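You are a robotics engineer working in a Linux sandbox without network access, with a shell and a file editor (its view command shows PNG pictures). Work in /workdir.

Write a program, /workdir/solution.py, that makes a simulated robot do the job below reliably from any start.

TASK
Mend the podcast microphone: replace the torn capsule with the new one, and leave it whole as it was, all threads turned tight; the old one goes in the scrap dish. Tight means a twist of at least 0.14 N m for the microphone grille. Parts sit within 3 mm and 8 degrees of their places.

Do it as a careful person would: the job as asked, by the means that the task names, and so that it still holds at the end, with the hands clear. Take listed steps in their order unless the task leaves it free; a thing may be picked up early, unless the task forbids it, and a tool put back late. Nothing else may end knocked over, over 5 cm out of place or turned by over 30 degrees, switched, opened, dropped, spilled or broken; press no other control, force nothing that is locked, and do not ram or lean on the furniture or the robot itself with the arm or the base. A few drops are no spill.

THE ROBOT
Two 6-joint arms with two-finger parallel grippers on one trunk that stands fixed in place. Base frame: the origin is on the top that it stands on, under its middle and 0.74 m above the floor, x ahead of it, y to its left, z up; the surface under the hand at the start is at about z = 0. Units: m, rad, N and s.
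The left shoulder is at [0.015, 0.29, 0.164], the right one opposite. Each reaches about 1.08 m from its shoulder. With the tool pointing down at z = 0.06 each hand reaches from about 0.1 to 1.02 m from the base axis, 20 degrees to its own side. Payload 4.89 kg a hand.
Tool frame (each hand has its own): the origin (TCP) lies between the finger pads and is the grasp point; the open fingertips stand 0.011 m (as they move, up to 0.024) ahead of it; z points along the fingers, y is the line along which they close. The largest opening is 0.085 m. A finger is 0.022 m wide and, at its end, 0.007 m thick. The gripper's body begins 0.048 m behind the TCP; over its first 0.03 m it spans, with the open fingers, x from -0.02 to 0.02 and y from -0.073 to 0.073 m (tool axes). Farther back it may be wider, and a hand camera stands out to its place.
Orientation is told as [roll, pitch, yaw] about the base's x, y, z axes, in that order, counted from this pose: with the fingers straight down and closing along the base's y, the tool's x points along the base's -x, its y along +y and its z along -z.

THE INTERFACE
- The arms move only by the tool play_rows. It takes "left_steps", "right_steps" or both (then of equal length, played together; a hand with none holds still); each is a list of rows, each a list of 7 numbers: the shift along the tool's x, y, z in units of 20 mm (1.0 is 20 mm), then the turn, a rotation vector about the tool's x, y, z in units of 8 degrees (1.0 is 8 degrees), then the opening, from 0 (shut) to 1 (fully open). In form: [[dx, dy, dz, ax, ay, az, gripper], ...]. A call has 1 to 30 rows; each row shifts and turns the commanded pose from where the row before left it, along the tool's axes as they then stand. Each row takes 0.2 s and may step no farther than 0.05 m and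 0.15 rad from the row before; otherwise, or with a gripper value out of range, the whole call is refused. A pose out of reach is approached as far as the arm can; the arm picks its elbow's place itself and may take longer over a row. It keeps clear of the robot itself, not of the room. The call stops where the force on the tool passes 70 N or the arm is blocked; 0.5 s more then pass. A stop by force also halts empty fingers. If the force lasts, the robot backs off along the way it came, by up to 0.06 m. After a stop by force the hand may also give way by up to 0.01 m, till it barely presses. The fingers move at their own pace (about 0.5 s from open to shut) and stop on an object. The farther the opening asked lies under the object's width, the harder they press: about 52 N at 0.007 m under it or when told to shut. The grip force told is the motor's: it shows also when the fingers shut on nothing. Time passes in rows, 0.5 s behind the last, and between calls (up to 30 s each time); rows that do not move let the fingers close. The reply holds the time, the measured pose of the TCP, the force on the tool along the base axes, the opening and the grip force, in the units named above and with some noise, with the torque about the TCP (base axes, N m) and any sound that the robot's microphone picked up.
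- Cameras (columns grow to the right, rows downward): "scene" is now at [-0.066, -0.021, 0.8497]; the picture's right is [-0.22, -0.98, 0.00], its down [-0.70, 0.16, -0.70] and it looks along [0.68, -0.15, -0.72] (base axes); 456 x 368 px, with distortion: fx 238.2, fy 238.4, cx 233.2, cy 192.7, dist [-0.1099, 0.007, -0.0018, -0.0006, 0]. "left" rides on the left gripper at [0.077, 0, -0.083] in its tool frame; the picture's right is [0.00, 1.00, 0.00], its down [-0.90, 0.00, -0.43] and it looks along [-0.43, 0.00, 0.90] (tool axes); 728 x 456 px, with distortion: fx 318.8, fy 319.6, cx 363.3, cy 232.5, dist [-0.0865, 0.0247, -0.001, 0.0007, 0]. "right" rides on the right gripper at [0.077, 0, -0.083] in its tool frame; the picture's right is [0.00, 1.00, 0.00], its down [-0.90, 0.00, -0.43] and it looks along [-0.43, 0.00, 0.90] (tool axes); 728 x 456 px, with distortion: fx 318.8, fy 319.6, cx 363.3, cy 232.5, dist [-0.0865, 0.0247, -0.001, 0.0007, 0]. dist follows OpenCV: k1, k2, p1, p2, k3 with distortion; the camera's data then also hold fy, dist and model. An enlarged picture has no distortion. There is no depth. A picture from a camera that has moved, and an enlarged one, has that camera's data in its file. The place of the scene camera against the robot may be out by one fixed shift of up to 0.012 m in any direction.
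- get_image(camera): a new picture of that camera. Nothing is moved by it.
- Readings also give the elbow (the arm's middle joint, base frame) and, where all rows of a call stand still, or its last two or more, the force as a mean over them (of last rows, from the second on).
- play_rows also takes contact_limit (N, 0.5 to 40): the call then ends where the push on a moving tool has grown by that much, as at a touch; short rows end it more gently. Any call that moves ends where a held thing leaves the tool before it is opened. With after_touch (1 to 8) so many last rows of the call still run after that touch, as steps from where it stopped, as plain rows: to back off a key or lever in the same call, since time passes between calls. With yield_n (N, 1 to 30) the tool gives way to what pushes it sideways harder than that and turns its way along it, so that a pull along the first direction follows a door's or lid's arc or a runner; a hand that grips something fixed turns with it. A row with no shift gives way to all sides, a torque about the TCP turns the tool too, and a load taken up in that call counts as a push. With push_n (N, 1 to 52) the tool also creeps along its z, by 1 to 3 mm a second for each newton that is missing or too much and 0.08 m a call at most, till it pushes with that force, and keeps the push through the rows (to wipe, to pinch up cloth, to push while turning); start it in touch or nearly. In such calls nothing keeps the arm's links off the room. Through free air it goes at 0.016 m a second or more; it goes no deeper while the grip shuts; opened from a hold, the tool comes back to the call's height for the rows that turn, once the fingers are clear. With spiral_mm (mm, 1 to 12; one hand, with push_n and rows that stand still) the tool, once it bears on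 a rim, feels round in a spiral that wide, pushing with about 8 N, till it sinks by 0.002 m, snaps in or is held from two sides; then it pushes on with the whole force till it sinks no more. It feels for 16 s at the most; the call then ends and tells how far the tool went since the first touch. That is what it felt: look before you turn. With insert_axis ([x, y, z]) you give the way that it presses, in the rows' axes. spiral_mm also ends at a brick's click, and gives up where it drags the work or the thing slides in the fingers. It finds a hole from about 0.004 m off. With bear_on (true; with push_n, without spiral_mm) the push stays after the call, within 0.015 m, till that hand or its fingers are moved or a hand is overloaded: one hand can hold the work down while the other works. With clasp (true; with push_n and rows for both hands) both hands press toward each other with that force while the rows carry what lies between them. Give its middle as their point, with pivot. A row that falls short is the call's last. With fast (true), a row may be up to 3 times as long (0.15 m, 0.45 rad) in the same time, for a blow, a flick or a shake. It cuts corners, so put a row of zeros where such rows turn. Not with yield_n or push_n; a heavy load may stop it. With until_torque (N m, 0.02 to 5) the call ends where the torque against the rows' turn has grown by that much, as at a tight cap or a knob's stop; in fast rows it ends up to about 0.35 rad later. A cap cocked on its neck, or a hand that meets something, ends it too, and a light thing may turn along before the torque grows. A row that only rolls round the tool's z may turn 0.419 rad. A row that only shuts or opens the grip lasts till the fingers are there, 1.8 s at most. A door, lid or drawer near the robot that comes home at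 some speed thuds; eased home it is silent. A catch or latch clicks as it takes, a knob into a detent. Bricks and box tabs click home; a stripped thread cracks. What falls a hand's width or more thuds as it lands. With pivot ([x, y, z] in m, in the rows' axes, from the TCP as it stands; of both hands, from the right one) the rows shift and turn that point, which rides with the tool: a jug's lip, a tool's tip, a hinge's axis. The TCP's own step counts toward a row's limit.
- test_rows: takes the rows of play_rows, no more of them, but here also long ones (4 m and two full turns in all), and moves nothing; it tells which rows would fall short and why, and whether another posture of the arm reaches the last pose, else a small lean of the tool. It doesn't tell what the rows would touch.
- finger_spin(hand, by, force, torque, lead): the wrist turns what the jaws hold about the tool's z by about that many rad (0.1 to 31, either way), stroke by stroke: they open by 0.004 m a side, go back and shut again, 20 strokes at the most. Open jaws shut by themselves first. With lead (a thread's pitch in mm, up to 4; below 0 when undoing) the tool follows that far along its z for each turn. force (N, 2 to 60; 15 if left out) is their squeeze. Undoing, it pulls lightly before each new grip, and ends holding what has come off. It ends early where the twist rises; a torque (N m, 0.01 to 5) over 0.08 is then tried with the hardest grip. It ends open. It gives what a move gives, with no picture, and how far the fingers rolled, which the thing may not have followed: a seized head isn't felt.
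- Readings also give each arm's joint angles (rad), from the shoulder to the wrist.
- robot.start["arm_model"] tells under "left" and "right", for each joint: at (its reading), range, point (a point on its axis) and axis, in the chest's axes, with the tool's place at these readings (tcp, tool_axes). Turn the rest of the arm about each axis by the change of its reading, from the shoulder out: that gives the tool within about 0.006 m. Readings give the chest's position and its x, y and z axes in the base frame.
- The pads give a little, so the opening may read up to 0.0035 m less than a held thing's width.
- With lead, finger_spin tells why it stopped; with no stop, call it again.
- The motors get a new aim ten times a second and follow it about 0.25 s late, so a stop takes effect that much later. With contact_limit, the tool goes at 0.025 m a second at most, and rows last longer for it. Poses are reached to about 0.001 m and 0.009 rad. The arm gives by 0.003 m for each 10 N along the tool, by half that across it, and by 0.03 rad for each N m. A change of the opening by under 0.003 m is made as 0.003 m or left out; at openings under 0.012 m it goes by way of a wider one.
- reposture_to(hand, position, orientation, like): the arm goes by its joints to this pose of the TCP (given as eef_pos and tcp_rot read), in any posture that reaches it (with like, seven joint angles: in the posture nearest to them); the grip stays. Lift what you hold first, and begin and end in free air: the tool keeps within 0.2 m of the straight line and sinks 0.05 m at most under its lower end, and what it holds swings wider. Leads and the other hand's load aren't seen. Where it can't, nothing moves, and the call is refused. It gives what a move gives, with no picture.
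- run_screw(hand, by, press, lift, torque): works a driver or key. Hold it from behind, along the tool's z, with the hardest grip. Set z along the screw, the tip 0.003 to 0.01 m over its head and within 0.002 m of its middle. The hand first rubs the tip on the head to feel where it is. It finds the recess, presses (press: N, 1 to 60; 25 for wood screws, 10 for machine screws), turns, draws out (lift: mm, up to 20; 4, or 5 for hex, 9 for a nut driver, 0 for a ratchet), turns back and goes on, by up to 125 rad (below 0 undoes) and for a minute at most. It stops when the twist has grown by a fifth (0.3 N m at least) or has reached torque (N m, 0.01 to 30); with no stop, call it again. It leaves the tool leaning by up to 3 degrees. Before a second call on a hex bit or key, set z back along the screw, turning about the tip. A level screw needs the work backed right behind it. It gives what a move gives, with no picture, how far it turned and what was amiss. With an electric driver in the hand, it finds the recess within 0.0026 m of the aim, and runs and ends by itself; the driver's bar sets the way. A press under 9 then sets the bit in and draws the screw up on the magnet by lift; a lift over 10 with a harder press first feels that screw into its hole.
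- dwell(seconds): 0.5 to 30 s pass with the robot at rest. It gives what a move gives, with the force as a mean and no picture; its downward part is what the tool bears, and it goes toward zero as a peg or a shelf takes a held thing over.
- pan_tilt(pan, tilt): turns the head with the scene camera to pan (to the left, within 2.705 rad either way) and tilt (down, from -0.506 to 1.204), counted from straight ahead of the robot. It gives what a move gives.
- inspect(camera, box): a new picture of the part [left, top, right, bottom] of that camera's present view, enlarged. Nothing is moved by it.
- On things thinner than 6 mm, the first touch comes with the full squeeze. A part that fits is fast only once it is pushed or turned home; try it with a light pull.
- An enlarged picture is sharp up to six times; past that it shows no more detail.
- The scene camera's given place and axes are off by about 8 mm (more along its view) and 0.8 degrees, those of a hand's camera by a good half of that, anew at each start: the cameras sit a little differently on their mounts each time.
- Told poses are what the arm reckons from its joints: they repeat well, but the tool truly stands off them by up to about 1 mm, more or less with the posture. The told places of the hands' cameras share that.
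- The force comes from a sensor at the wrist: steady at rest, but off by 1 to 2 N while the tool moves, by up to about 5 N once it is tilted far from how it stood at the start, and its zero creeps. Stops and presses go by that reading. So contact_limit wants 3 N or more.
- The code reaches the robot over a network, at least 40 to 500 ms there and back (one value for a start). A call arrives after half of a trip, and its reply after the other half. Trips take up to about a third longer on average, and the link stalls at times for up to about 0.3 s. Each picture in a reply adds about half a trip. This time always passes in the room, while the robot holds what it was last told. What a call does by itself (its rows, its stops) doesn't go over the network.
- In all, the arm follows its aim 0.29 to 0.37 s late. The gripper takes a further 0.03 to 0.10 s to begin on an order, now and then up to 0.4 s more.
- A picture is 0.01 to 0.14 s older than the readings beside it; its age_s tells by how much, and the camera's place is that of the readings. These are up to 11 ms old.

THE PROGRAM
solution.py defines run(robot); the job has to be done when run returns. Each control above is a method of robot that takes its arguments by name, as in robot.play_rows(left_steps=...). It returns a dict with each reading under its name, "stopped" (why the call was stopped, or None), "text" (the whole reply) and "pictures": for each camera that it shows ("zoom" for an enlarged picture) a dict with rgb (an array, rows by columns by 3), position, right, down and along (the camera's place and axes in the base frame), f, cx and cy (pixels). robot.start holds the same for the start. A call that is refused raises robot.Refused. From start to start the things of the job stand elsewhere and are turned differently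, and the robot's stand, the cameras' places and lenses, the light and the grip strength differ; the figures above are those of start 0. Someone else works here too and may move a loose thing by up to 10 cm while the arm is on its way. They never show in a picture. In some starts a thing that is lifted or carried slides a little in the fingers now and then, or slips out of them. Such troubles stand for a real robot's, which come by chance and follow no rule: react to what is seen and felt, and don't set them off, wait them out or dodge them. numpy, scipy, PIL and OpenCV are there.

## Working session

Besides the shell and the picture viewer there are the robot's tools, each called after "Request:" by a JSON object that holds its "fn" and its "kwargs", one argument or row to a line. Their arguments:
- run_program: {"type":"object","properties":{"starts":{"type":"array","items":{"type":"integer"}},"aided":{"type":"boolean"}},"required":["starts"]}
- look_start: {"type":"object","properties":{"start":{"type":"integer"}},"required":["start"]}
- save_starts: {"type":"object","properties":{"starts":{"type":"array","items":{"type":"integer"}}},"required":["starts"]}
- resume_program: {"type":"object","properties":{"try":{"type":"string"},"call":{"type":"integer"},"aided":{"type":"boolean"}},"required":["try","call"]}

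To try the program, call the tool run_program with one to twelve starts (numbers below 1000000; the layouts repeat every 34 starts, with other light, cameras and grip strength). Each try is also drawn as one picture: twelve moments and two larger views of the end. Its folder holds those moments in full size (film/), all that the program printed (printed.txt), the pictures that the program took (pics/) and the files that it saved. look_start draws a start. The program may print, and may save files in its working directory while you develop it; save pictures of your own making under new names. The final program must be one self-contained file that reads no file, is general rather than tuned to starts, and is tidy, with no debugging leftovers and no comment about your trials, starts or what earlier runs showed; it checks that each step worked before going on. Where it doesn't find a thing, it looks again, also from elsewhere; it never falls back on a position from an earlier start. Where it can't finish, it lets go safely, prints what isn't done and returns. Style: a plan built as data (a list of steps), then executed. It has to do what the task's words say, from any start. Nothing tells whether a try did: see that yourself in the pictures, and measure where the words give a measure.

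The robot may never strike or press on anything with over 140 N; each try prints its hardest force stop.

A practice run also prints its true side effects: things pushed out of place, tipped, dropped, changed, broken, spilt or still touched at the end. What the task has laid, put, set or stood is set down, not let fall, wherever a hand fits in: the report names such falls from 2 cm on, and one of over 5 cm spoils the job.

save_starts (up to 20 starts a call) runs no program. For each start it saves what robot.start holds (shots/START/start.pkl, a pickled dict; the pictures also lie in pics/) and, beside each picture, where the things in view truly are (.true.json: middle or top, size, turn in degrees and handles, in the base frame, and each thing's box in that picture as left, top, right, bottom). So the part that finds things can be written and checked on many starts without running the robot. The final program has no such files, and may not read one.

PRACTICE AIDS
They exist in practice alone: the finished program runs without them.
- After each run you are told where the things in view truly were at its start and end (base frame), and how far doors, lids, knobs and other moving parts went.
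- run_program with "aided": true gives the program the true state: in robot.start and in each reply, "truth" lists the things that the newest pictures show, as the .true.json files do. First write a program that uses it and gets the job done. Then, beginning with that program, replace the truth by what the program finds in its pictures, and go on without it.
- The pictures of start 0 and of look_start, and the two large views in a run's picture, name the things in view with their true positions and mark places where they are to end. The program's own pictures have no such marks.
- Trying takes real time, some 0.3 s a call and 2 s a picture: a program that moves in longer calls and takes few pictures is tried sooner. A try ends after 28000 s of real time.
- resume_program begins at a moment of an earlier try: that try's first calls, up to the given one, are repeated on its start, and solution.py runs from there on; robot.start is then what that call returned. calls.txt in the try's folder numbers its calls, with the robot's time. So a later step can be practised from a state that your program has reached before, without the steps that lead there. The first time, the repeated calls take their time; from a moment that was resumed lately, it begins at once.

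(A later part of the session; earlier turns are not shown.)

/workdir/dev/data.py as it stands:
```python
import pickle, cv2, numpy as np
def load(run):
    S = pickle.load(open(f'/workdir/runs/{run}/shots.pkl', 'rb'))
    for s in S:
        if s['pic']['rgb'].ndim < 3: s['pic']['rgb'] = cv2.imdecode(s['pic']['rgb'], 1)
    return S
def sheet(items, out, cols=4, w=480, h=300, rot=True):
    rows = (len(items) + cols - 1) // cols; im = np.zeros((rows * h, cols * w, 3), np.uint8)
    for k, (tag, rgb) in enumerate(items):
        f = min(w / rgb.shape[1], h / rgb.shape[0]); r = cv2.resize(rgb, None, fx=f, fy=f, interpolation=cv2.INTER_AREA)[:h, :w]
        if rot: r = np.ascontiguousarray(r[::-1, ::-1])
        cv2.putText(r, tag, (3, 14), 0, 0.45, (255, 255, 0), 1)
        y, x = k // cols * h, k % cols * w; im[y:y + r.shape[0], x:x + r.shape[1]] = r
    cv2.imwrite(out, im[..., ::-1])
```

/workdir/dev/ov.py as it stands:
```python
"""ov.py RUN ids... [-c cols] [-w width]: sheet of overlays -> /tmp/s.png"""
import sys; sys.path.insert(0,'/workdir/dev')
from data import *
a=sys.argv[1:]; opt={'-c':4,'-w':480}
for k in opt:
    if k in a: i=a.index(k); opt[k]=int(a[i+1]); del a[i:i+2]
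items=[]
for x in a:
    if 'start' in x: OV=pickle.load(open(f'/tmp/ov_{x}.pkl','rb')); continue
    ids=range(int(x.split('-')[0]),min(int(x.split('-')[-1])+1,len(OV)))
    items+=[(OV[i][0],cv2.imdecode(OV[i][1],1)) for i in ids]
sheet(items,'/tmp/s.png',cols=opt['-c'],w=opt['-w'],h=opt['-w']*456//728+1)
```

Request:
{"fn": "run_program", "kwargs": {
  "starts": [69,70,71,72,73,74,75,76,77,78,79,80]
}}

```text
start 69: the program ran to its end; ended at 718 s after 366 calls; force stops 0; side effects: none; picture: runs/048_start69/film.png
truly, at the start (base frame, m): foam windscreen middle [0.59, -0.015, 0.164], turned 90.0 degrees; new capsule middle [0.62, 0.185, 0.045], turned 90.0 degrees; microphone grille middle [0.59, -0.015, 0.153], turned 90.0 degrees; scrap dish top [0.61, -0.215, 0.014], turned 90.0 degrees; scrap dish middle [0.61, -0.215, 0.021], turned 90.0 degrees; podcast microphone middle [0.59, -0.015, 0.074], turned 90.0 degrees
truly, at the end (base frame, m): foam windscreen middle [0.589, -0.013, 0.164], turned 87.0 degrees; new capsule middle [0.59, -0.013, 0.151], turned 93.0 degrees; microphone grille middle [0.59, -0.013, 0.153], turned 105.0 degrees; torn capsule middle [0.605, -0.21, 0.02], turned -155.0 degrees; scrap dish top [0.61, -0.215, 0.014], turned 90.0 degrees; podcast microphone middle [0.59, -0.013, 0.074], turned 92.0 degrees; podcast microphone tray middle [0.52, -0.015, 0.016], turned 90.0 degrees; scrap dish middle [0.61, -0.215, 0.021], turned 90.0 degrees; microphone leaflet middle [0.223, -0.093, 0.133], turned 90.0 degrees
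The microphone is mended.

start 70: the program ran to its end; ended at 558 s after 363 calls; force stops 0; side effects: none; picture: runs/048_start70/film.png
truly, at the start (base frame, m): foam windscreen middle [0.59, -0.015, 0.164], turned 90.0 degrees; new capsule middle [0.62, 0.185, 0.045], turned 90.0 degrees; microphone grille middle [0.59, -0.015, 0.153], turned 90.0 degrees; scrap dish top [0.61, -0.215, 0.014], turned 90.0 degrees; scrap dish middle [0.61, -0.215, 0.021], turned 90.0 degrees; podcast microphone middle [0.59, -0.015, 0.074], turned 90.0 degrees; podcast microphone tray middle [0.52, -0.015, 0.016], turned 90.0 degrees
truly, at the end (base frame, m): foam windscreen middle [0.593, -0.015, 0.164], turned 92.0 degrees; new capsule middle [0.593, -0.015, 0.151], turned 90.0 degrees; microphone grille middle [0.593, -0.015, 0.153], turned 100.0 degrees; torn capsule middle [0.608, -0.208, 0.02], turned -170.0 degrees; scrap dish top [0.61, -0.216, 0.014], turned 90.0 degrees; podcast microphone middle [0.593, -0.015, 0.074], turned 90.0 degrees; podcast microphone tray middle [0.52, -0.015, 0.016], turned 90.0 degrees; scrap dish middle [0.61, -0.216, 0.021], turned 90.0 degrees
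The microphone is mended.

start 71: the program ran to its end; ended at 550 s after 364 calls; force stops 0; side effects: none; picture: runs/048_start71/film.png
truly, at the start (base frame, m): foam windscreen middle [0.59, -0.015, 0.164], turned 90.0 degrees; new capsule middle [0.62, 0.185, 0.045], turned 90.0 degrees; microphone grille middle [0.59, -0.015, 0.153], turned 90.0 degrees; scrap dish top [0.61, -0.215, 0.014], turned 90.0 degrees; scrap dish middle [0.61, -0.215, 0.021], turned 90.0 degrees
truly, at the end (base frame, m): foam windscreen middle [0.59, -0.016, 0.164], turned 89.0 degrees; new capsule middle [0.59, -0.015, 0.151], turned 91.0 degrees; microphone grille middle [0.59, -0.015, 0.153], turned 104.0 degrees; torn capsule middle [0.606, -0.21, 0.02], turned -155.0 degrees; scrap dish top [0.61, -0.215, 0.014], turned 90.0 degrees; podcast microphone middle [0.59, -0.015, 0.074], turned 91.0 degrees; podcast microphone tray middle [0.52, -0.015, 0.016], turned 90.0 degrees; scrap dish middle [0.61, -0.215, 0.021], turned 90.0 degrees
The microphone is mended.

start 72: the program ran to its end; ended at 566 s after 356 calls; force stops 0; side effects: none; picture: runs/048_start72/film.png
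truly, at the start (base frame, m): foam windscreen middle [0.59, -0.015, 0.164], turned 90.0 degrees; new capsule middle [0.62, 0.185, 0.045], turned 90.0 degrees; microphone grille middle [0.59, -0.015, 0.153], turned 90.0 degrees; scrap dish top [0.61, -0.215, 0.014], turned 90.0 degrees; scrap dish middle [0.61, -0.215, 0.021], turned 90.0 degrees; podcast microphone middle [0.59, -0.015, 0.074], turned 90.0 degrees; podcast microphone tray middle [0.52, -0.015, 0.016], turned 90.0 degrees; microphone leaflet middle [0.198, 0.036, 0.133], turned 92.0 degrees
truly, at the end (base frame, m): foam windscreen middle [0.591, -0.014, 0.164], turned 80.0 degrees; new capsule middle [0.591, -0.014, 0.151], turned 91.0 degrees; microphone grille middle [0.591, -0.014, 0.153], turned 106.0 degrees; torn capsule middle [0.606, -0.207, 0.02], turned -155.0 degrees; scrap dish top [0.61, -0.215, 0.014], turned 90.0 degrees; podcast microphone middle [0.591, -0.014, 0.074], turned 91.0 degrees; podcast microphone tray middle [0.52, -0.015, 0.016], turned 90.0 degrees; scrap dish middle [0.61, -0.215, 0.021], turned 90.0 degrees
The microphone is mended.

start 73: the program ran to its end; ended at 578 s after 360 calls; force stops 0; side effects: none; picture: runs/048_start73/film.png
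truly, at the start (base frame, m): foam windscreen middle [0.59, -0.015, 0.164], turned 90.0 degrees; new capsule middle [0.62, 0.185, 0.045], turned 90.0 degrees; microphone grille middle [0.59, -0.015, 0.153], turned 90.0 degrees; scrap dish top [0.61, -0.215, 0.014], turned 90.0 degrees; scrap dish middle [0.61, -0.215, 0.021], turned 90.0 degrees; podcast microphone middle [0.59, -0.015, 0.074], turned 90.0 degrees; podcast microphone tray middle [0.52, -0.015, 0.016], turned 90.0 degrees
truly, at the end (base frame, m): foam windscreen middle [0.589, -0.013, 0.164], turned 90.0 degrees; new capsule middle [0.589, -0.013, 0.151], turned 92.0 degrees; microphone grille middle [0.589, -0.013, 0.153], turned 104.0 degrees; torn capsule middle [0.599, -0.204, 0.02], turned -177.0 degrees; scrap dish top [0.61, -0.215, 0.014], turned 90.0 degrees; podcast microphone middle [0.589, -0.013, 0.074], turned 92.0 degrees; podcast microphone tray middle [0.52, -0.015, 0.016], turned 90.0 degrees; scrap dish middle [0.61, -0.215, 0.021], turned 90.0 degrees
The microphone is mended.

start 74: the program ran to its end; ended at 619 s after 360 calls; force stops 0; side effects: none; picture: runs/048_start74/film.png
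truly, at the start (base frame, m): foam windscreen middle [0.59, -0.115, 0.164], turned 90.0 degrees; new capsule middle [0.62, 0.085, 0.045], turned 90.0 degrees; microphone grille middle [0.59, -0.115, 0.153], turned 90.0 degrees; scrap dish top [0.61, -0.315, 0.014], turned 90.0 degrees; microphone leaflet middle [0.194, -0.111, 0.133], turned 81.0 degrees
truly, at the end (base frame, m): foam windscreen middle [0.59, -0.113, 0.164], turned 94.0 degrees; new capsule middle [0.59, -0.113, 0.151], turned 89.0 degrees; microphone grille middle [0.59, -0.113, 0.153], turned 117.0 degrees; torn capsule middle [0.606, -0.305, 0.02], turned -156.0 degrees; scrap dish top [0.61, -0.315, 0.014], turned 90.0 degrees; podcast microphone middle [0.59, -0.113, 0.074], turned 89.0 degrees; podcast microphone tray middle [0.52, -0.115, 0.016], turned 90.0 degrees; scrap dish middle [0.61, -0.315, 0.021], turned 90.0 degrees
The microphone is mended.

start 75: the program ran to its end; ended at 616 s after 393 calls; force stops 0; side effects: none; picture: runs/048_start75/film.png
truly, at the start (base frame, m): foam windscreen middle [0.59, 0.035, 0.164], turned 90.0 degrees; new capsule middle [0.62, 0.235, 0.045], turned 90.0 degrees; microphone grille middle [0.59, 0.035, 0.153], turned 90.0 degrees; scrap dish top [0.61, -0.165, 0.014], turned 90.0 degrees; microphone leaflet middle [0.204, -0.089, 0.133], turned 98.0 degrees; podcast microphone middle [0.59, 0.035, 0.074], turned 90.0 degrees; scrap dish middle [0.61, -0.165, 0.021], turned 90.0 degrees; podcast microphone tray middle [0.52, 0.035, 0.016], turned 90.0 degrees
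truly, at the end (base frame, m): foam windscreen middle [0.59, 0.035, 0.164], turned 92.0 degrees; new capsule middle [0.591, 0.035, 0.151], turned 94.0 degrees; microphone grille middle [0.591, 0.035, 0.153], turned 92.0 degrees; torn capsule middle [0.609, -0.161, 0.02], turned -155.0 degrees; scrap dish top [0.61, -0.165, 0.014], turned 90.0 degrees; podcast microphone middle [0.591, 0.035, 0.074], turned 94.0 degrees; podcast microphone tray middle [0.52, 0.035, 0.016], turned 90.0 degrees; scrap dish middle [0.61, -0.165, 0.021], turned 90.0 degrees
Setback in the step "take off the grille": the grille has left the fingers.
The microphone is mended.

start 76: the program ran to its end; ended at 713 s after 460 calls; force stops 0; side effects: none; picture: runs/048_start76/film.png
truly, at the start (base frame, m): foam windscreen middle [0.59, -0.015, 0.164], turned 90.0 degrees; new capsule middle [0.62, 0.185, 0.045], turned 90.0 degrees; microphone grille middle [0.59, -0.015, 0.153], turned 90.0 degrees; scrap dish top [0.61, -0.215, 0.014], turned 90.0 degrees; scrap dish middle [0.61, -0.215, 0.021], turned 90.0 degrees; podcast microphone middle [0.59, -0.015, 0.074], turned 90.0 degrees; podcast microphone tray middle [0.52, -0.015, 0.016], turned 90.0 degrees; microphone leaflet middle [0.218, -0.081, 0.133], turned 90.0 degrees
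truly, at the end (base frame, m): foam windscreen middle [0.584, -0.016, 0.164], turned 88.0 degrees; new capsule middle [0.584, -0.016, 0.151], turned 92.0 degrees; microphone grille middle [0.584, -0.016, 0.153], turned 111.0 degrees; torn capsule middle [0.61, -0.207, 0.02], turned -156.0 degrees; scrap dish top [0.61, -0.215, 0.014], turned 90.0 degrees; podcast microphone middle [0.584, -0.016, 0.074], turned 92.0 degrees; podcast microphone tray middle [0.52, -0.015, 0.016], turned 90.0 degrees; scrap dish middle [0.61, -0.215, 0.021], turned 90.0 degrees; microphone leaflet middle [0.218, -0.081, 0.133], turned 90.0 degrees
Setback in the step "put on the foam": the foam does not sit straight.
Setback in the step "put on the foam": the foam has left the fingers.
The microphone is mended.

start 77: the program ran to its end; ended at 581 s after 373 calls; force stops 0; side effects: none; picture: runs/048_start77/film.png
truly, at the start (base frame, m): foam windscreen middle [0.59, -0.015, 0.164], turned 90.0 degrees; new capsule middle [0.62, 0.185, 0.045], turned 90.0 degrees; microphone grille middle [0.59, -0.015, 0.153], turned 90.0 degrees; scrap dish top [0.61, -0.215, 0.014], turned 90.0 degrees; scrap dish middle [0.61, -0.215, 0.021], turned 90.0 degrees; podcast microphone middle [0.59, -0.015, 0.074], turned 90.0 degrees; podcast microphone tray middle [0.52, -0.015, 0.016], turned 90.0 degrees
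truly, at the end (base frame, m): foam windscreen middle [0.591, -0.015, 0.164], turned 89.0 degrees; new capsule middle [0.592, -0.015, 0.151], turned 90.0 degrees; microphone grille middle [0.592, -0.015, 0.153], turned 90.0 degrees; torn capsule middle [0.606, -0.207, 0.02], turned -156.0 degrees; scrap dish top [0.61, -0.215, 0.014], turned 90.0 degrees; podcast microphone middle [0.592, -0.015, 0.074], turned 91.0 degrees; podcast microphone tray middle [0.52, -0.015, 0.016], turned 90.0 degrees; scrap dish middle [0.61, -0.215, 0.021], turned 90.0 degrees
The microphone is mended.

start 78: the program ran to its end; ended at 663 s after 367 calls; force stops 0; side effects: none; picture: runs/048_start78/film.png
truly, at the start (base frame, m): foam windscreen middle [0.59, -0.015, 0.164], turned 90.0 degrees; new capsule middle [0.62, 0.185, 0.045], turned 90.0 degrees; microphone grille middle [0.59, -0.015, 0.153], turned 90.0 degrees; scrap dish top [0.61, -0.215, 0.014], turned 90.0 degrees; scrap dish middle [0.61, -0.215, 0.021], turned 90.0 degrees; podcast microphone middle [0.59, -0.015, 0.074], turned 90.0 degrees; podcast microphone tray middle [0.52, -0.015, 0.016], turned 90.0 degrees
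truly, at the end (base frame, m): foam windscreen middle [0.59, -0.013, 0.164], turned 96.0 degrees; new capsule middle [0.589, -0.014, 0.151], turned 92.0 degrees; microphone grille middle [0.589, -0.014, 0.153], turned 100.0 degrees; torn capsule middle [0.606, -0.205, 0.02], turned -170.0 degrees; scrap dish top [0.61, -0.215, 0.014], turned 90.0 degrees; podcast microphone middle [0.589, -0.014, 0.074], turned 92.0 degrees; podcast microphone tray middle [0.52, -0.015, 0.016], turned 90.0 degrees; scrap dish middle [0.61, -0.215, 0.021], turned 90.0 degrees
The microphone is mended.

start 79: the program ran to its end; ended at 556 s after 358 calls; force stops 0; side effects: none; picture: runs/048_start79/film.png
truly, at the start (base frame, m): foam windscreen middle [0.59, 0.035, 0.164], turned 90.0 degrees; new capsule middle [0.62, 0.235, 0.045], turned 90.0 degrees; microphone grille middle [0.59, 0.035, 0.153], turned 90.0 degrees; scrap dish top [0.61, -0.165, 0.014], turned 90.0 degrees; scrap dish middle [0.61, -0.165, 0.021], turned 90.0 degrees; podcast microphone middle [0.59, 0.035, 0.074], turned 90.0 degrees; podcast microphone tray middle [0.52, 0.035, 0.016], turned 90.0 degrees
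truly, at the end (base frame, m): foam windscreen middle [0.589, 0.036, 0.164], turned 83.0 degrees; new capsule middle [0.589, 0.035, 0.151], turned 91.0 degrees; microphone grille middle [0.589, 0.035, 0.153], turned 107.0 degrees; torn capsule middle [0.61, -0.161, 0.02], turned -147.0 degrees; scrap dish top [0.61, -0.165, 0.014], turned 90.0 degrees; podcast microphone middle [0.589, 0.035, 0.074], turned 91.0 degrees; podcast microphone tray middle [0.52, 0.035, 0.016], turned 90.0 degrees; scrap dish middle [0.61, -0.165, 0.021], turned 90.0 degrees
The microphone is mended.

start 80: the program ran to its end; ended at 620 s after 355 calls; force stops 0; side effects: none; picture: runs/048_start80/film.png
truly, at the start (base frame, m): foam windscreen middle [0.59, 0.035, 0.164], turned 90.0 degrees; new capsule middle [0.62, 0.235, 0.045], turned 90.0 degrees; microphone grille middle [0.59, 0.035, 0.153], turned 90.0 degrees; scrap dish top [0.61, -0.165, 0.014], turned 90.0 degrees; scrap dish middle [0.61, -0.165, 0.021], turned 90.0 degrees; podcast microphone middle [0.59, 0.035, 0.074], turned 90.0 degrees; microphone leaflet middle [0.193, 0.024, 0.133], turned 100.0 degrees
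truly, at the end (base frame, m): foam windscreen middle [0.59, 0.039, 0.164], turned 83.0 degrees; new capsule middle [0.59, 0.038, 0.151], turned 92.0 degrees; microphone grille middle [0.59, 0.038, 0.153], turned 103.0 degrees; torn capsule middle [0.604, -0.155, 0.02], turned -155.0 degrees; scrap dish top [0.61, -0.165, 0.014], turned 90.0 degrees; podcast microphone middle [0.589, 0.038, 0.074], turned 92.0 degrees; podcast microphone tray middle [0.52, 0.035, 0.016], turned 90.0 degrees; scrap dish middle [0.61, -0.165, 0.021], turned 90.0 degrees
The microphone is mended.
```

```bash
cd /workdir; (python3 dev/replay.py 048_start76 & python3 dev/replay.py 048_start75; wait); awk '/== slide_on/,0' /tmp/log_048_start76.txt | cut -c1-190 | head -120
```

```text
== slide_on foam t544.8
   . #339 t546.9 r n7 [0.4432, -0.1213, 0.2579] [-0.002, -0.004, -0.005] F [-0.7, -0.2, 0.4] Tz -0.03 w 0.0562 g 0.9  
   . #340 t549.0 r n7 [0.5864, -0.0181, 0.2582] [-0.004, -0.002, -0.005] F [-0.9, 0.4, 0.1] Tz 0.02 w 0.0562 g 1.6  
   . #341 t550.1 r n2 [0.5876, -0.0171, 0.2581] [-0.001, -0.002, 0.004] F [-0.5, 0.2, 0.6] Tz 0.03 w 0.0562 g 1.4  
  > confirm ov[76] microphone ag [0.89] [587.2 -17.2  10.0]
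   . #343 t552.0 r n2 [0.5867, -0.0182, 0.2579] [-0.001, -0.002, 0.004] F [-0.6, -0.1, 0.5] Tz 0.03 w 0.0562 g 1.3  
  > measure ov[77, 78] mic .0 -17.5  10.0] | foam 0.81 [0.82, 0.8] [587.7 -18.4 225.0]
   . #346 t554.7 r n3 [0.5868, -0.017, 0.2246] [-0.001, -0.002, 0.004] F [-0.5, -0.1, 1.0] Tz 0.02 w 0.0562 g 1.0  
   . #347 t555.8 r n2 [0.5856, -0.018, 0.2246] [0.007, -0.002, -0.006] F [-0.5, 0.4, 0.3] Tz 0.0 w 0.0562 g 1.1  
  > measure ov[79, 80] mic .5 -17.3  10.0] | foam 0.87 [0.83, 0.91] [586.3 -17.9 192.4]
   . #350 t558.9 r n2 [0.5867, -0.0182, 0.2242] [0.007, -0.002, -0.006] F [-0.4, 0.0, 0.6] Tz -0.02 w 0.0562 g 0.9  
   . #351 t560.0 r n2 [0.5869, -0.017, 0.2241] [-0.002, -0.002, 0.003] F [-0.5, 0.4, 1.0] Tz 0.0 w 0.0562 g 1.1  
  > measure ov[81, 82] mic .4 -17.3  10.0] | foam 0.87 [0.84, 0.9] [587.3 -17.1 192.4]
   . #354 t563.1 r n2 [0.5866, -0.0169, 0.2222] [-0.002, -0.002, 0.003] F [-0.2, 0.1, 0.8] Tz -0.01 w 0.0562 g 1.5  
   . #355 t564.2 r n2 [0.5877, -0.0169, 0.2211] [-0.002, -0.002, 0.003] F [-0.3, -0.2, 1.2] Tz 0.0 w 0.0562 g 0.9  
   . #356 t566.2 r n8 [0.5878, -0.0171, 0.1984] [-0.002, -0.009, 0.003] F [0.8, 0.7, -2.4] Tz -0.03 w 0.0585 g 9.2  row 7 (right hand): the force on the tool changed by as much as 
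   . #357 t567.3 r n1 [0.5877, -0.017, 0.2002] [-0.002, 0.0, 0.002] F [-0.26, 0.31, -0.07] Tz 0.0 w 0.0762 g 0.0  
   . #358 t568.2 r n1 [0.5867, -0.0169, 0.22] [0.0, 0.0, 0.002] F [-0.5, 0.4, 0.9] Tz 0.0 w 0.0762 g 0.0  
   . #359 t569.4 r n2 [0.5871, -0.0174, 0.2477] [-0.002, 0.009, -0.005] F [0.0, 0.1, 0.2] Tz -0.01 w 0.0762 g 0.0  
   . #360 t570.5 r n2 [0.5872, -0.0173, 0.2463] [-0.002, 0.0, 0.002] F [-0.1, 0.3, 0.2] Tz -0.01 w 0.0759 g 0.1  
  > measure ov[83, 84] mic .2 -17.2  10.0] | foam 0.32 [0.45, 0.2] [585.4 -17.4 156.7]
!! Setback in the step "put on the foam": the foam does not sit straight.
   . #363 t573.4 r n1 [0.5871, -0.0173, 0.2462] [-0.002, 0.0, 0.002] F [-0.06, 0.53, 0.29] Tz -0.01 w 0.0851 g 0.0  
   . #364 t574.3 r n1 [0.5877, -0.0174, 0.2603] [-0.002, 0.0, 0.002] F [-0.7, 0.5, 0.5] Tz 0.0 w 0.0851 g 0.1  
== seek foam t574.3
   . #365 t575.4 r n2 [0.5875, -0.0174, 0.2713] [-0.002, 0.0, 0.002] F [-0.4, 0.6, 0.3] Tz -0.01 w 0.0851 g 0.0  
  > measure ov[85, 86] mic .0 -17.3  10.0] | foam 0.87 [0.88, 0.86] [586.3 -17.3 168.0]
== pull_off foam t575.4
   . #368 t580.1 r n12 [0.5865, -0.0171, 0.2855] [0.0, 0.0, 1.571] F [-0.4, 0.3, 0.5] Tz -0.02 w 0.0762 g 0.1  
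   . #369 t581.2 r n2 [0.5865, -0.0171, 0.2855] [0.0, 0.0, 1.569] F [-0.6, 0.2, 0.7] Tz -0.01 w 0.0762 g 0.0  
   . #370 t582.7 l n3 [0.5752, 0.043, 0.1206] [0.002, -0.96, -1.401] F [-0.9, -0.6, 1.6] Tz 0.16 w 0.0699 g 0.1  
   . #371 t586.2 l n14 [0.5853, -0.0128, 0.0804] [0.002, -0.96, -1.401] F [-0.6, -0.8, 1.0] Tz 0.14 w 0.0699 g 0.0  
   . #372 t588.1 l n1 [0.5864, -0.0117, 0.0807] [0.003, -0.956, -1.401] F [4.12, 0.82, 2.33] Tz 0.21 w 0.0462 g 35.8  
   . #373 t589.1 l n1 [0.5863, -0.0117, 0.0807] [0.002, -0.956, -1.403] F [1.5, 0.1, 6.3] Tz 0.76 w 0.0462 g 36.4  
   . #374 t593.4 r n18 [0.5897, -0.0172, 0.1983] [0.0, 0.0, 1.569] F [-0.5, 0.5, 1.2] Tz 0.03 w 0.0759 g 0.1  
   . #375 t595.1 r n1 [0.5883, -0.0175, 0.1996] [-0.014, 0.0, 1.566] F [-5.24, -0.38, 2.27] Tz 0.01 w 0.0603 g 28.2  
   . #376 t596.6 r n4 [0.5882, -0.0179, 0.209] [0.005, 0.002, 1.566] F [-4.2, 0.4, -23.8] Tz -0.14 w 0.0585 g 21.7  
   . #377 t598.3 r n4 [0.5892, -0.0172, 0.2411] [-0.002, -0.003, 1.567] F [0.1, 0.7, 1.7] Tz -0.02 w 0.057 g 10.7  row 4 (right hand): the held thing left the tool; the commanded 
   . #378 t599.2 r n1 [0.5892, -0.0172, 0.2416] [-0.002, -0.003, 1.567] F [0.1, 0.4, 1.3] Tz -0.03 w 0.0562 g 14.4  
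   . #379 t600.6 r n2 [0.5892, -0.0171, 0.2504] [-0.003, -0.003, 1.567] F [0.1, 0.6, 0.2] Tz 0.0 w 0.054 g 2.7  row 2 (right hand): the held thing left the tool; the commanded 
   . #380 t601.5 r n1 [0.5892, -0.0171, 0.2504] [-0.003, -0.003, 1.567] F [0.2, 0.5, 0.0] Tz 0.0 w 0.054 g 1.9  
   . #381 t602.6 r n2 [0.589, -0.0171, 0.2608] [-0.003, -0.003, 1.567] F [-0.3, 0.1, 0.5] Tz 0.01 w 0.0536 g 1.4  
   . #382 t604.0 r n1 [0.5894, -0.0171, 0.2615] [-0.005, -0.003, 1.567] F [-0.12, 0.41, 0.79] Tz -0.01 w 0.0485 g 6.4  row 1 (right hand): the held thing left the tool; the commanded 
   . #383 t606.0 l n1 [0.5854, -0.0118, 0.0793] [0.0, -0.956, -1.393] F [-0.86, -0.6, 0.84] Tz 0.18 w 0.0747 g 0.1  row 1 (right hand): the held thing left the tool; the commanded 
   . #384 t607.1 l n2 [0.5743, 0.0445, 0.1194] [0.002, -0.958, -1.393] F [-0.7, -0.8, 0.7] Tz 0.13 w 0.0747 g 0.0  
   . #385 t608.6 l n4 [0.5866, 0.1197, 0.1792] [-0.002, -0.958, -1.569] F [-1.1, -1.5, 0.3] Tz 0.16 w 0.0847 g 0.1  
   . #386 t609.7 r n2 [0.5901, -0.0173, 0.273] [-0.014, -0.005, 1.567] F [-0.4, 0.2, 0.3] Tz -0.03 w 0.0462 g 0.0  
   . #387 t610.6 r n1 [0.5901, -0.0173, 0.2729] [-0.014, -0.005, 1.567] F [-0.45, 0.16, 0.54] Tz -0.02 w 0.0462 g 0.1  
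   . #388 t611.5 r n1 [0.5901, -0.0173, 0.2729] [-0.014, -0.005, 1.567] F [-0.5, 0.17, 0.57] Tz -0.02 w 0.0462 g 0.0  
!! Setback in the step "put on the foam": the foam has left the fingers.
   . #389 t612.5 r n1 [0.5901, -0.0173, 0.2729] [-0.014, -0.005, 1.567] F [-0.49, 0.17, 0.56] Tz -0.02 w 0.0462 g 0.0  
   . #390 t613.4 r n1 [0.5901, -0.0173, 0.2729] [-0.014, -0.005, 1.567] F [-0.47, 0.16, 0.57] Tz -0.03 w 0.0462 g 0.0  
   . #391 t614.5 r n1 [0.5901, -0.0173, 0.2729] [-0.014, -0.005, 1.567] F [-0.42, 0.14, 0.59] Tz -0.02 w 0.0425 g 0.0  
   . #392 t615.5 r n1 [0.5901, -0.0173, 0.2729] [-0.014, -0.005, 1.567] F [-0.47, 0.12, 0.6] Tz -0.02 w 0.0425 g 0.0  
   . #393 t616.4 r n1 [0.5901, -0.0173, 0.2729] [-0.014, -0.005, 1.567] F [-0.49, 0.15, 0.62] Tz -0.02 w 0.0425 g 0.0  
   . #394 t617.5 r n1 [0.5901, -0.0173, 0.2729] [-0.014, -0.005, 1.567] F [-0.47, 0.12, 0.59] Tz -0.02 w 0.0562 g 0.0  
   . #395 t618.4 r n1 [0.5901, -0.0173, 0.2729] [-0.014, -0.005, 1.567] F [-0.44, 0.13, 0.6] Tz -0.02 w 0.0562 g 0.2  
== seek foam t618.4
   . #396 t621.5 r n12 [0.5875, -0.0174, 0.272] [-0.002, -0.009, -0.002] F [0.1, 0.2, 0.5] Tz 0.0 w 0.0851 g 0.1  
   . #397 t622.6 r n2 [0.5876, -0.0175, 0.2712] [0.007, 0.0, 0.0] F [-0.2, 0.1, 0.2] Tz 0.0 w 0.0851 g 0.1  
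  > measure ov[87, 88] mic .2 -16.4  10.0] | foam 0.76 [0.67, 0.85] [583.9 -15.1 165.0]
== pull_off foam t622.6
   . #400 t627.6 r n12 [0.5845, -0.0154, 0.2819] [0.004, -0.003, 1.573] F [-0.1, 0.2, 0.5] Tz 0.01 w 0.0762 g 0.1  
   . #401 t628.7 r n2 [0.5845, -0.0154, 0.2818] [0.004, -0.003, 1.571] F [-0.3, 0.2, 0.4] Tz 0.01 w 0.0762 g 0.0  
   . #402 t630.0 l n3 [0.574, 0.0443, 0.12] [-0.007, -0.96, -1.393] F [-0.7, -0.8, 1.4] Tz 0.14 w 0.0699 g 0.0  
   . #403 t633.5 l n14 [0.5842, -0.0125, 0.0796] [-0.007, -0.962, -1.395] F [-0.4, -0.4, 1.1] Tz 0.1 w 0.0699 g 0.0  
   . #404 t635.3 l n1 [0.5852, -0.0118, 0.0799] [0.0, -0.96, -1.393] F [1.92, 1.23, 1.51] Tz -0.5 w 0.0462 g 36.4  
   . #405 t636.2 l n1 [0.5852, -0.0119, 0.0798] [0.002, -0.962, -1.395] F [3.4, 3.1, 7.1] Tz -0.02 w 0.0462 g 35.7  
   . #406 t640.5 r n18 [0.5871, -0.015, 0.1954] [-0.005, -0.002, 1.571] F [0.4, 0.1, 1.4] Tz -0.01 w 0.0762 g 0.2  
   . #407 t642.2 r n1 [0.5861, -0.0147, 0.1956] [-0.01, -0.007, 1.567] F [-3.09, -0.11, 1.42] Tz -0.15 w 0.0577 g 18.8  
   . #408 t643.8 r n4 [0.5859, -0.0152, 0.2092] [-0.003, -0.004, 1.565] F [-3.8, 0.3, -18.3] Tz -0.16 w 0.0577 g 17.9  
   . #409 t645.3 r n4 [0.5873, -0.015, 0.2371] [-0.007, -0.003, 1.569] F [-0.2, 0.4, 0.3] Tz 0.0 w 0.0522 g 1.2  
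   . #410 t646.4 r n2 [0.5871, -0.0149, 0.2473] [-0.005, -0.003, 1.569] F [-0.9, 0.6, 0.5] Tz -0.05 w 0.0522 g 1.4  
   . #411 t648.1 r n1 [0.5871, -0.0148, 0.2472] [-0.005, -0.003, 1.569] F [-0.77, 0.4, 0.42] Tz -0.05 w 0.0462 g 2.7  
   . #412 t649.6 l n1 [0.5837, -0.0126, 0.0781] [0.0, -0.96, -1.395] F [-0.27, -1.01, 1.31] Tz 0.08 w 0.0747 g 0.0  
   . #413 t650.8 l n2 [0.5743, 0.0439, 0.1173] [0.0, -0.963, -1.393] F [-0.3, -1.0, 0.6] Tz 0.09 w 0.0747 g 0.1  
   . #414 t652.3 l n4 [0.5852, 0.1207, 0.1799] [0.0, -0.964, -1.572] F [-0.7, -0.9, 0.0] Tz 0.11 w 0.0847 g 0.1  
   . #415 t653.8 r n4 [0.587, -0.0148, 0.2716] [-0.005, -0.003, 1.569] F [-0.6, 0.3, 0.3] Tz 0.01 w 0.0462 g 3.1  
  > measure ov[89, 90] mic .7 -16.3  10.0] | foam 0.79 [0.8, 0.78] [586.8 -16.2 237.6]
== park foam t653.8
   . #418 t658.1 r n8 [0.4393, -0.1203, 0.2595] [0.002, -0.005, 1.569] F [-0.5, 0.4, 0.9] Tz 0.0 w 0.0462 g 3.2  
   . #419 t659.2 r n2 [0.4395, -0.1201, 0.2594] [0.002, -0.005, 1.569] F [-0.6, 0.1, 1.2] Tz 0.0 w 0.0462 g 2.3  
  > confirm ov[91] dish ag [0.79] [ 608.8 -218.5   10.0]
   . #421 t661.8 r n8 [0.4395, -0.1193, 0.0743] [0.005, -0.004, 1.571] F [-0.4, 0.0, 1.1] Tz 0.02 w 0.0462 g 3.2  
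   . #422 t662.9 r n2 [0.4395, -0.1205, 0.0732] [0.005, -0.004, 1.571] F [-0.5, 0.0, 0.9] Tz 0.0 w 0.0462 g 2.8  
   . #423 t665.2 r n7 [0.4388, -0.1202, 0.0437] [0.005, -0.004, 1.571] F [-0.1, 0.4, 0.8] Tz 0.03 w 0.0462 g 2.8  row 7 (right hand): the force on the tool changed by as much as 
   . #424 t666.3 r n1 [0.4387, -0.1202, 0.0438] [0.005, -0.004, 1.571] F [-0.09, 0.37, 0.94] Tz 0.03 w 0.0851 g 0.1  
  > confirm ov[92] foam ag [0.77] [ 438.1 -120.7   10.0]
   . #426 t668.0 r n3 [0.4387, -0.1203, 0.1143] [0.005, -0.004, 1.571] F [0.1, -0.1, 0.6] Tz -0.01 w 0.0851 g 0.2  
  > confirm ov[93] foam ag [0.86] [ 438.0 -121.5   10.0]
== pick_up foam t668.0
   . #428 t671.5 r n12 [0.4378, -0.1214, 0.2364] [0.002, 0.005, 0.004] F [-0.7, 0.4, 0.7] Tz -0.02 w 0.0762 g 0.1  
   . #429 t672.6 r n2 [0.4378, -0.1214, 0.2364] [-0.007, -0.003, -0.003] F [-0.4, -0.1, 0.8] Tz 0.01 w 0.0762 g 0.0  
  > confirm ov[94] foam ag [0.77] [ 437.3 -121.7   10.0]
   . #431 t674.0 r n2 [0.4378, -0.1213, 0.2363] [-0.007, -0.003, -0.003] F [-0.5, 0.2, 0.8] Tz 0.0 w 0.0762 g 0.0  
   . #432 t675.1 r n2 [0.4369, -0.1222, 0.2353] [0.002, -0.003, -0.004] F [-0.6, 1.1, 0.9] Tz 0.01 w 0.0762 g 0.1  
   . #433 t677.1 r n6 [0.4365, -0.1219, 0.1006] [0.002, -0.002, 0.005] F [-0.5, 0.5, 1.5] Tz 0.03 w 0.0762 g 0.0  
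   . #434 t678.2 r n2 [0.4375, -0.1218, 0.1008] [0.002, -0.002, -0.003] F [-0.4, 0.5, 1.3] Tz 0.03 w 0.0762 g 0.1  
  > confirm ov[95] foam ag [0.9] [ 437.5 -121.3   10.0]
   . #436 t681.9 r n13 [0.4376, -0.1212, 0.0412] [0.002, -0.002, -0.003] F [-0.8, 0.1, 0.8] Tz 0.04 w 0.0762 g 0.1  
   . #437 t683.0 r n1 [0.4376, -0.1212, 0.0417] [0.002, -0.002, -0.003] F [-0.65, 0.1, 1.95] Tz 0.05 w 0.057 g 1.6  
   . #438 t684.1 r n2 [0.4373, -0.1212, 0.0613] [0.002, -0.002, -0.003] F [-0.3, 0.3, 0.5] Tz -0.02 w 0.0562 g 0.5  
== slide_on foam t684.1
   . #439 t686.2 r n7 [0.4377, -0.1214, 0.2582] [0.002, -0.003, -0.003] F [-0.5, 0.0, 0.2] Tz 0.0 w 0.057 g 1.2  
   . #440 t688.3 r n7 [0.5846, -0.0171, 0.2579] [0.0, -0.002, -0.003] F [-0.5, 0.0, 0.7] Tz 0.02 w 0.057 g 0.5  
   . #441 t689.5 r n2 [0.5835, -0.0161, 0.2579] [0.002, -0.002, -0.003] F [-0.7, -0.1, 0.6] Tz 0.01 w 0.0562 g 0.8  
  > confirm ov[96] microphone ag [0.88] [583.8 -16.4  10.0]
   . #443 t691.4 r n2 [0.5835, -0.0161, 0.2579] [0.002, -0.002, -0.003] F [-0.7, -0.4, 0.2] Tz 0.01 w 0.057 g 0.8  
  > measure ov[97, 98] mic .4 -16.4  10.0] | foam 0.80 [0.82, 0.79] [584.3 -16.3 223.9]
   . #446 t694.4 r n3 [0.5826, -0.0159, 0.2264] [0.002, -0.002, -0.003] F [-0.4, -0.7, 0.4] Tz 0.04 w 0.057 g 1.6  
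  > measure ov[99, 100] mic .5 -16.4  10.0] | foam 0.85 [0.8, 0.9] [582.4 -16.1 192.6]
   . #449 t697.8 r n2 [0.5835, -0.0161, 0.2244] [0.002, -0.002, -0.003] F [-0.4, -0.1, 0.5] Tz 0.02 w 0.057 g 1.1  
   . #450 t699.0 r n2 [0.5835, -0.0161, 0.2233] [0.002, -0.002, 0.005] F [-0.2, -0.1, 0.7] Tz 0.01 w 0.057 g 0.5  
   . #451 t700.8 r n8 [0.5834, -0.0162, 0.2042] [0.002, -0.002, 0.004] F [-0.6, 0.0, 0.7] Tz 0.0 w 0.0577 g 3.4  row 4 (right hand): the held thing left the tool; the commanded 
   . #452 t702.5 r n5 [0.5839, -0.0164, 0.1849] [0.002, -0.002, 0.005] F [-0.1, 0.2, 1.4] Tz 0.06 w 0.0577 g 4.0  
   . #453 t703.6 r n1 [0.5839, -0.0164, 0.1845] [0.002, -0.002, 0.005] F [-0.11, 0.3, 1.49] Tz 0.05 w 0.0762 g 0.0  
   . #454 t704.5 r n1 [0.5834, -0.0163, 0.2038] [0.002, -0.002, 0.005] F [0.1, 0.2, 0.2] Tz -0.01 w 0.0762 g 0.1  
   . #455 t705.8 r n3 [0.5833, -0.0162, 0.2468] [0.002, -0.002, 0.005] F [-0.2, 0.1, 0.8] Tz -0.01 w 0.0762 g 0.2  
   . #456 t706.9 r n2 [0.5834, -0.0163, 0.2456] [0.002, -0.002, -0.003] F [-0.5, -0.2, 1.1] Tz 0.01 w 0.0762 g 0.1  
  > measure ov[101, 102] mic .5 -16.2  10.0] | foam 0.89 [0.87, 0.91] [583.6 -16.4 132.1]
```

```bash
cd /workdir; python3 dev/ov.py 048_start76 82-88 -c 4 -w 440; grep -c 'measure' /tmp/log_048_start76.txt
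```

```text
22
```

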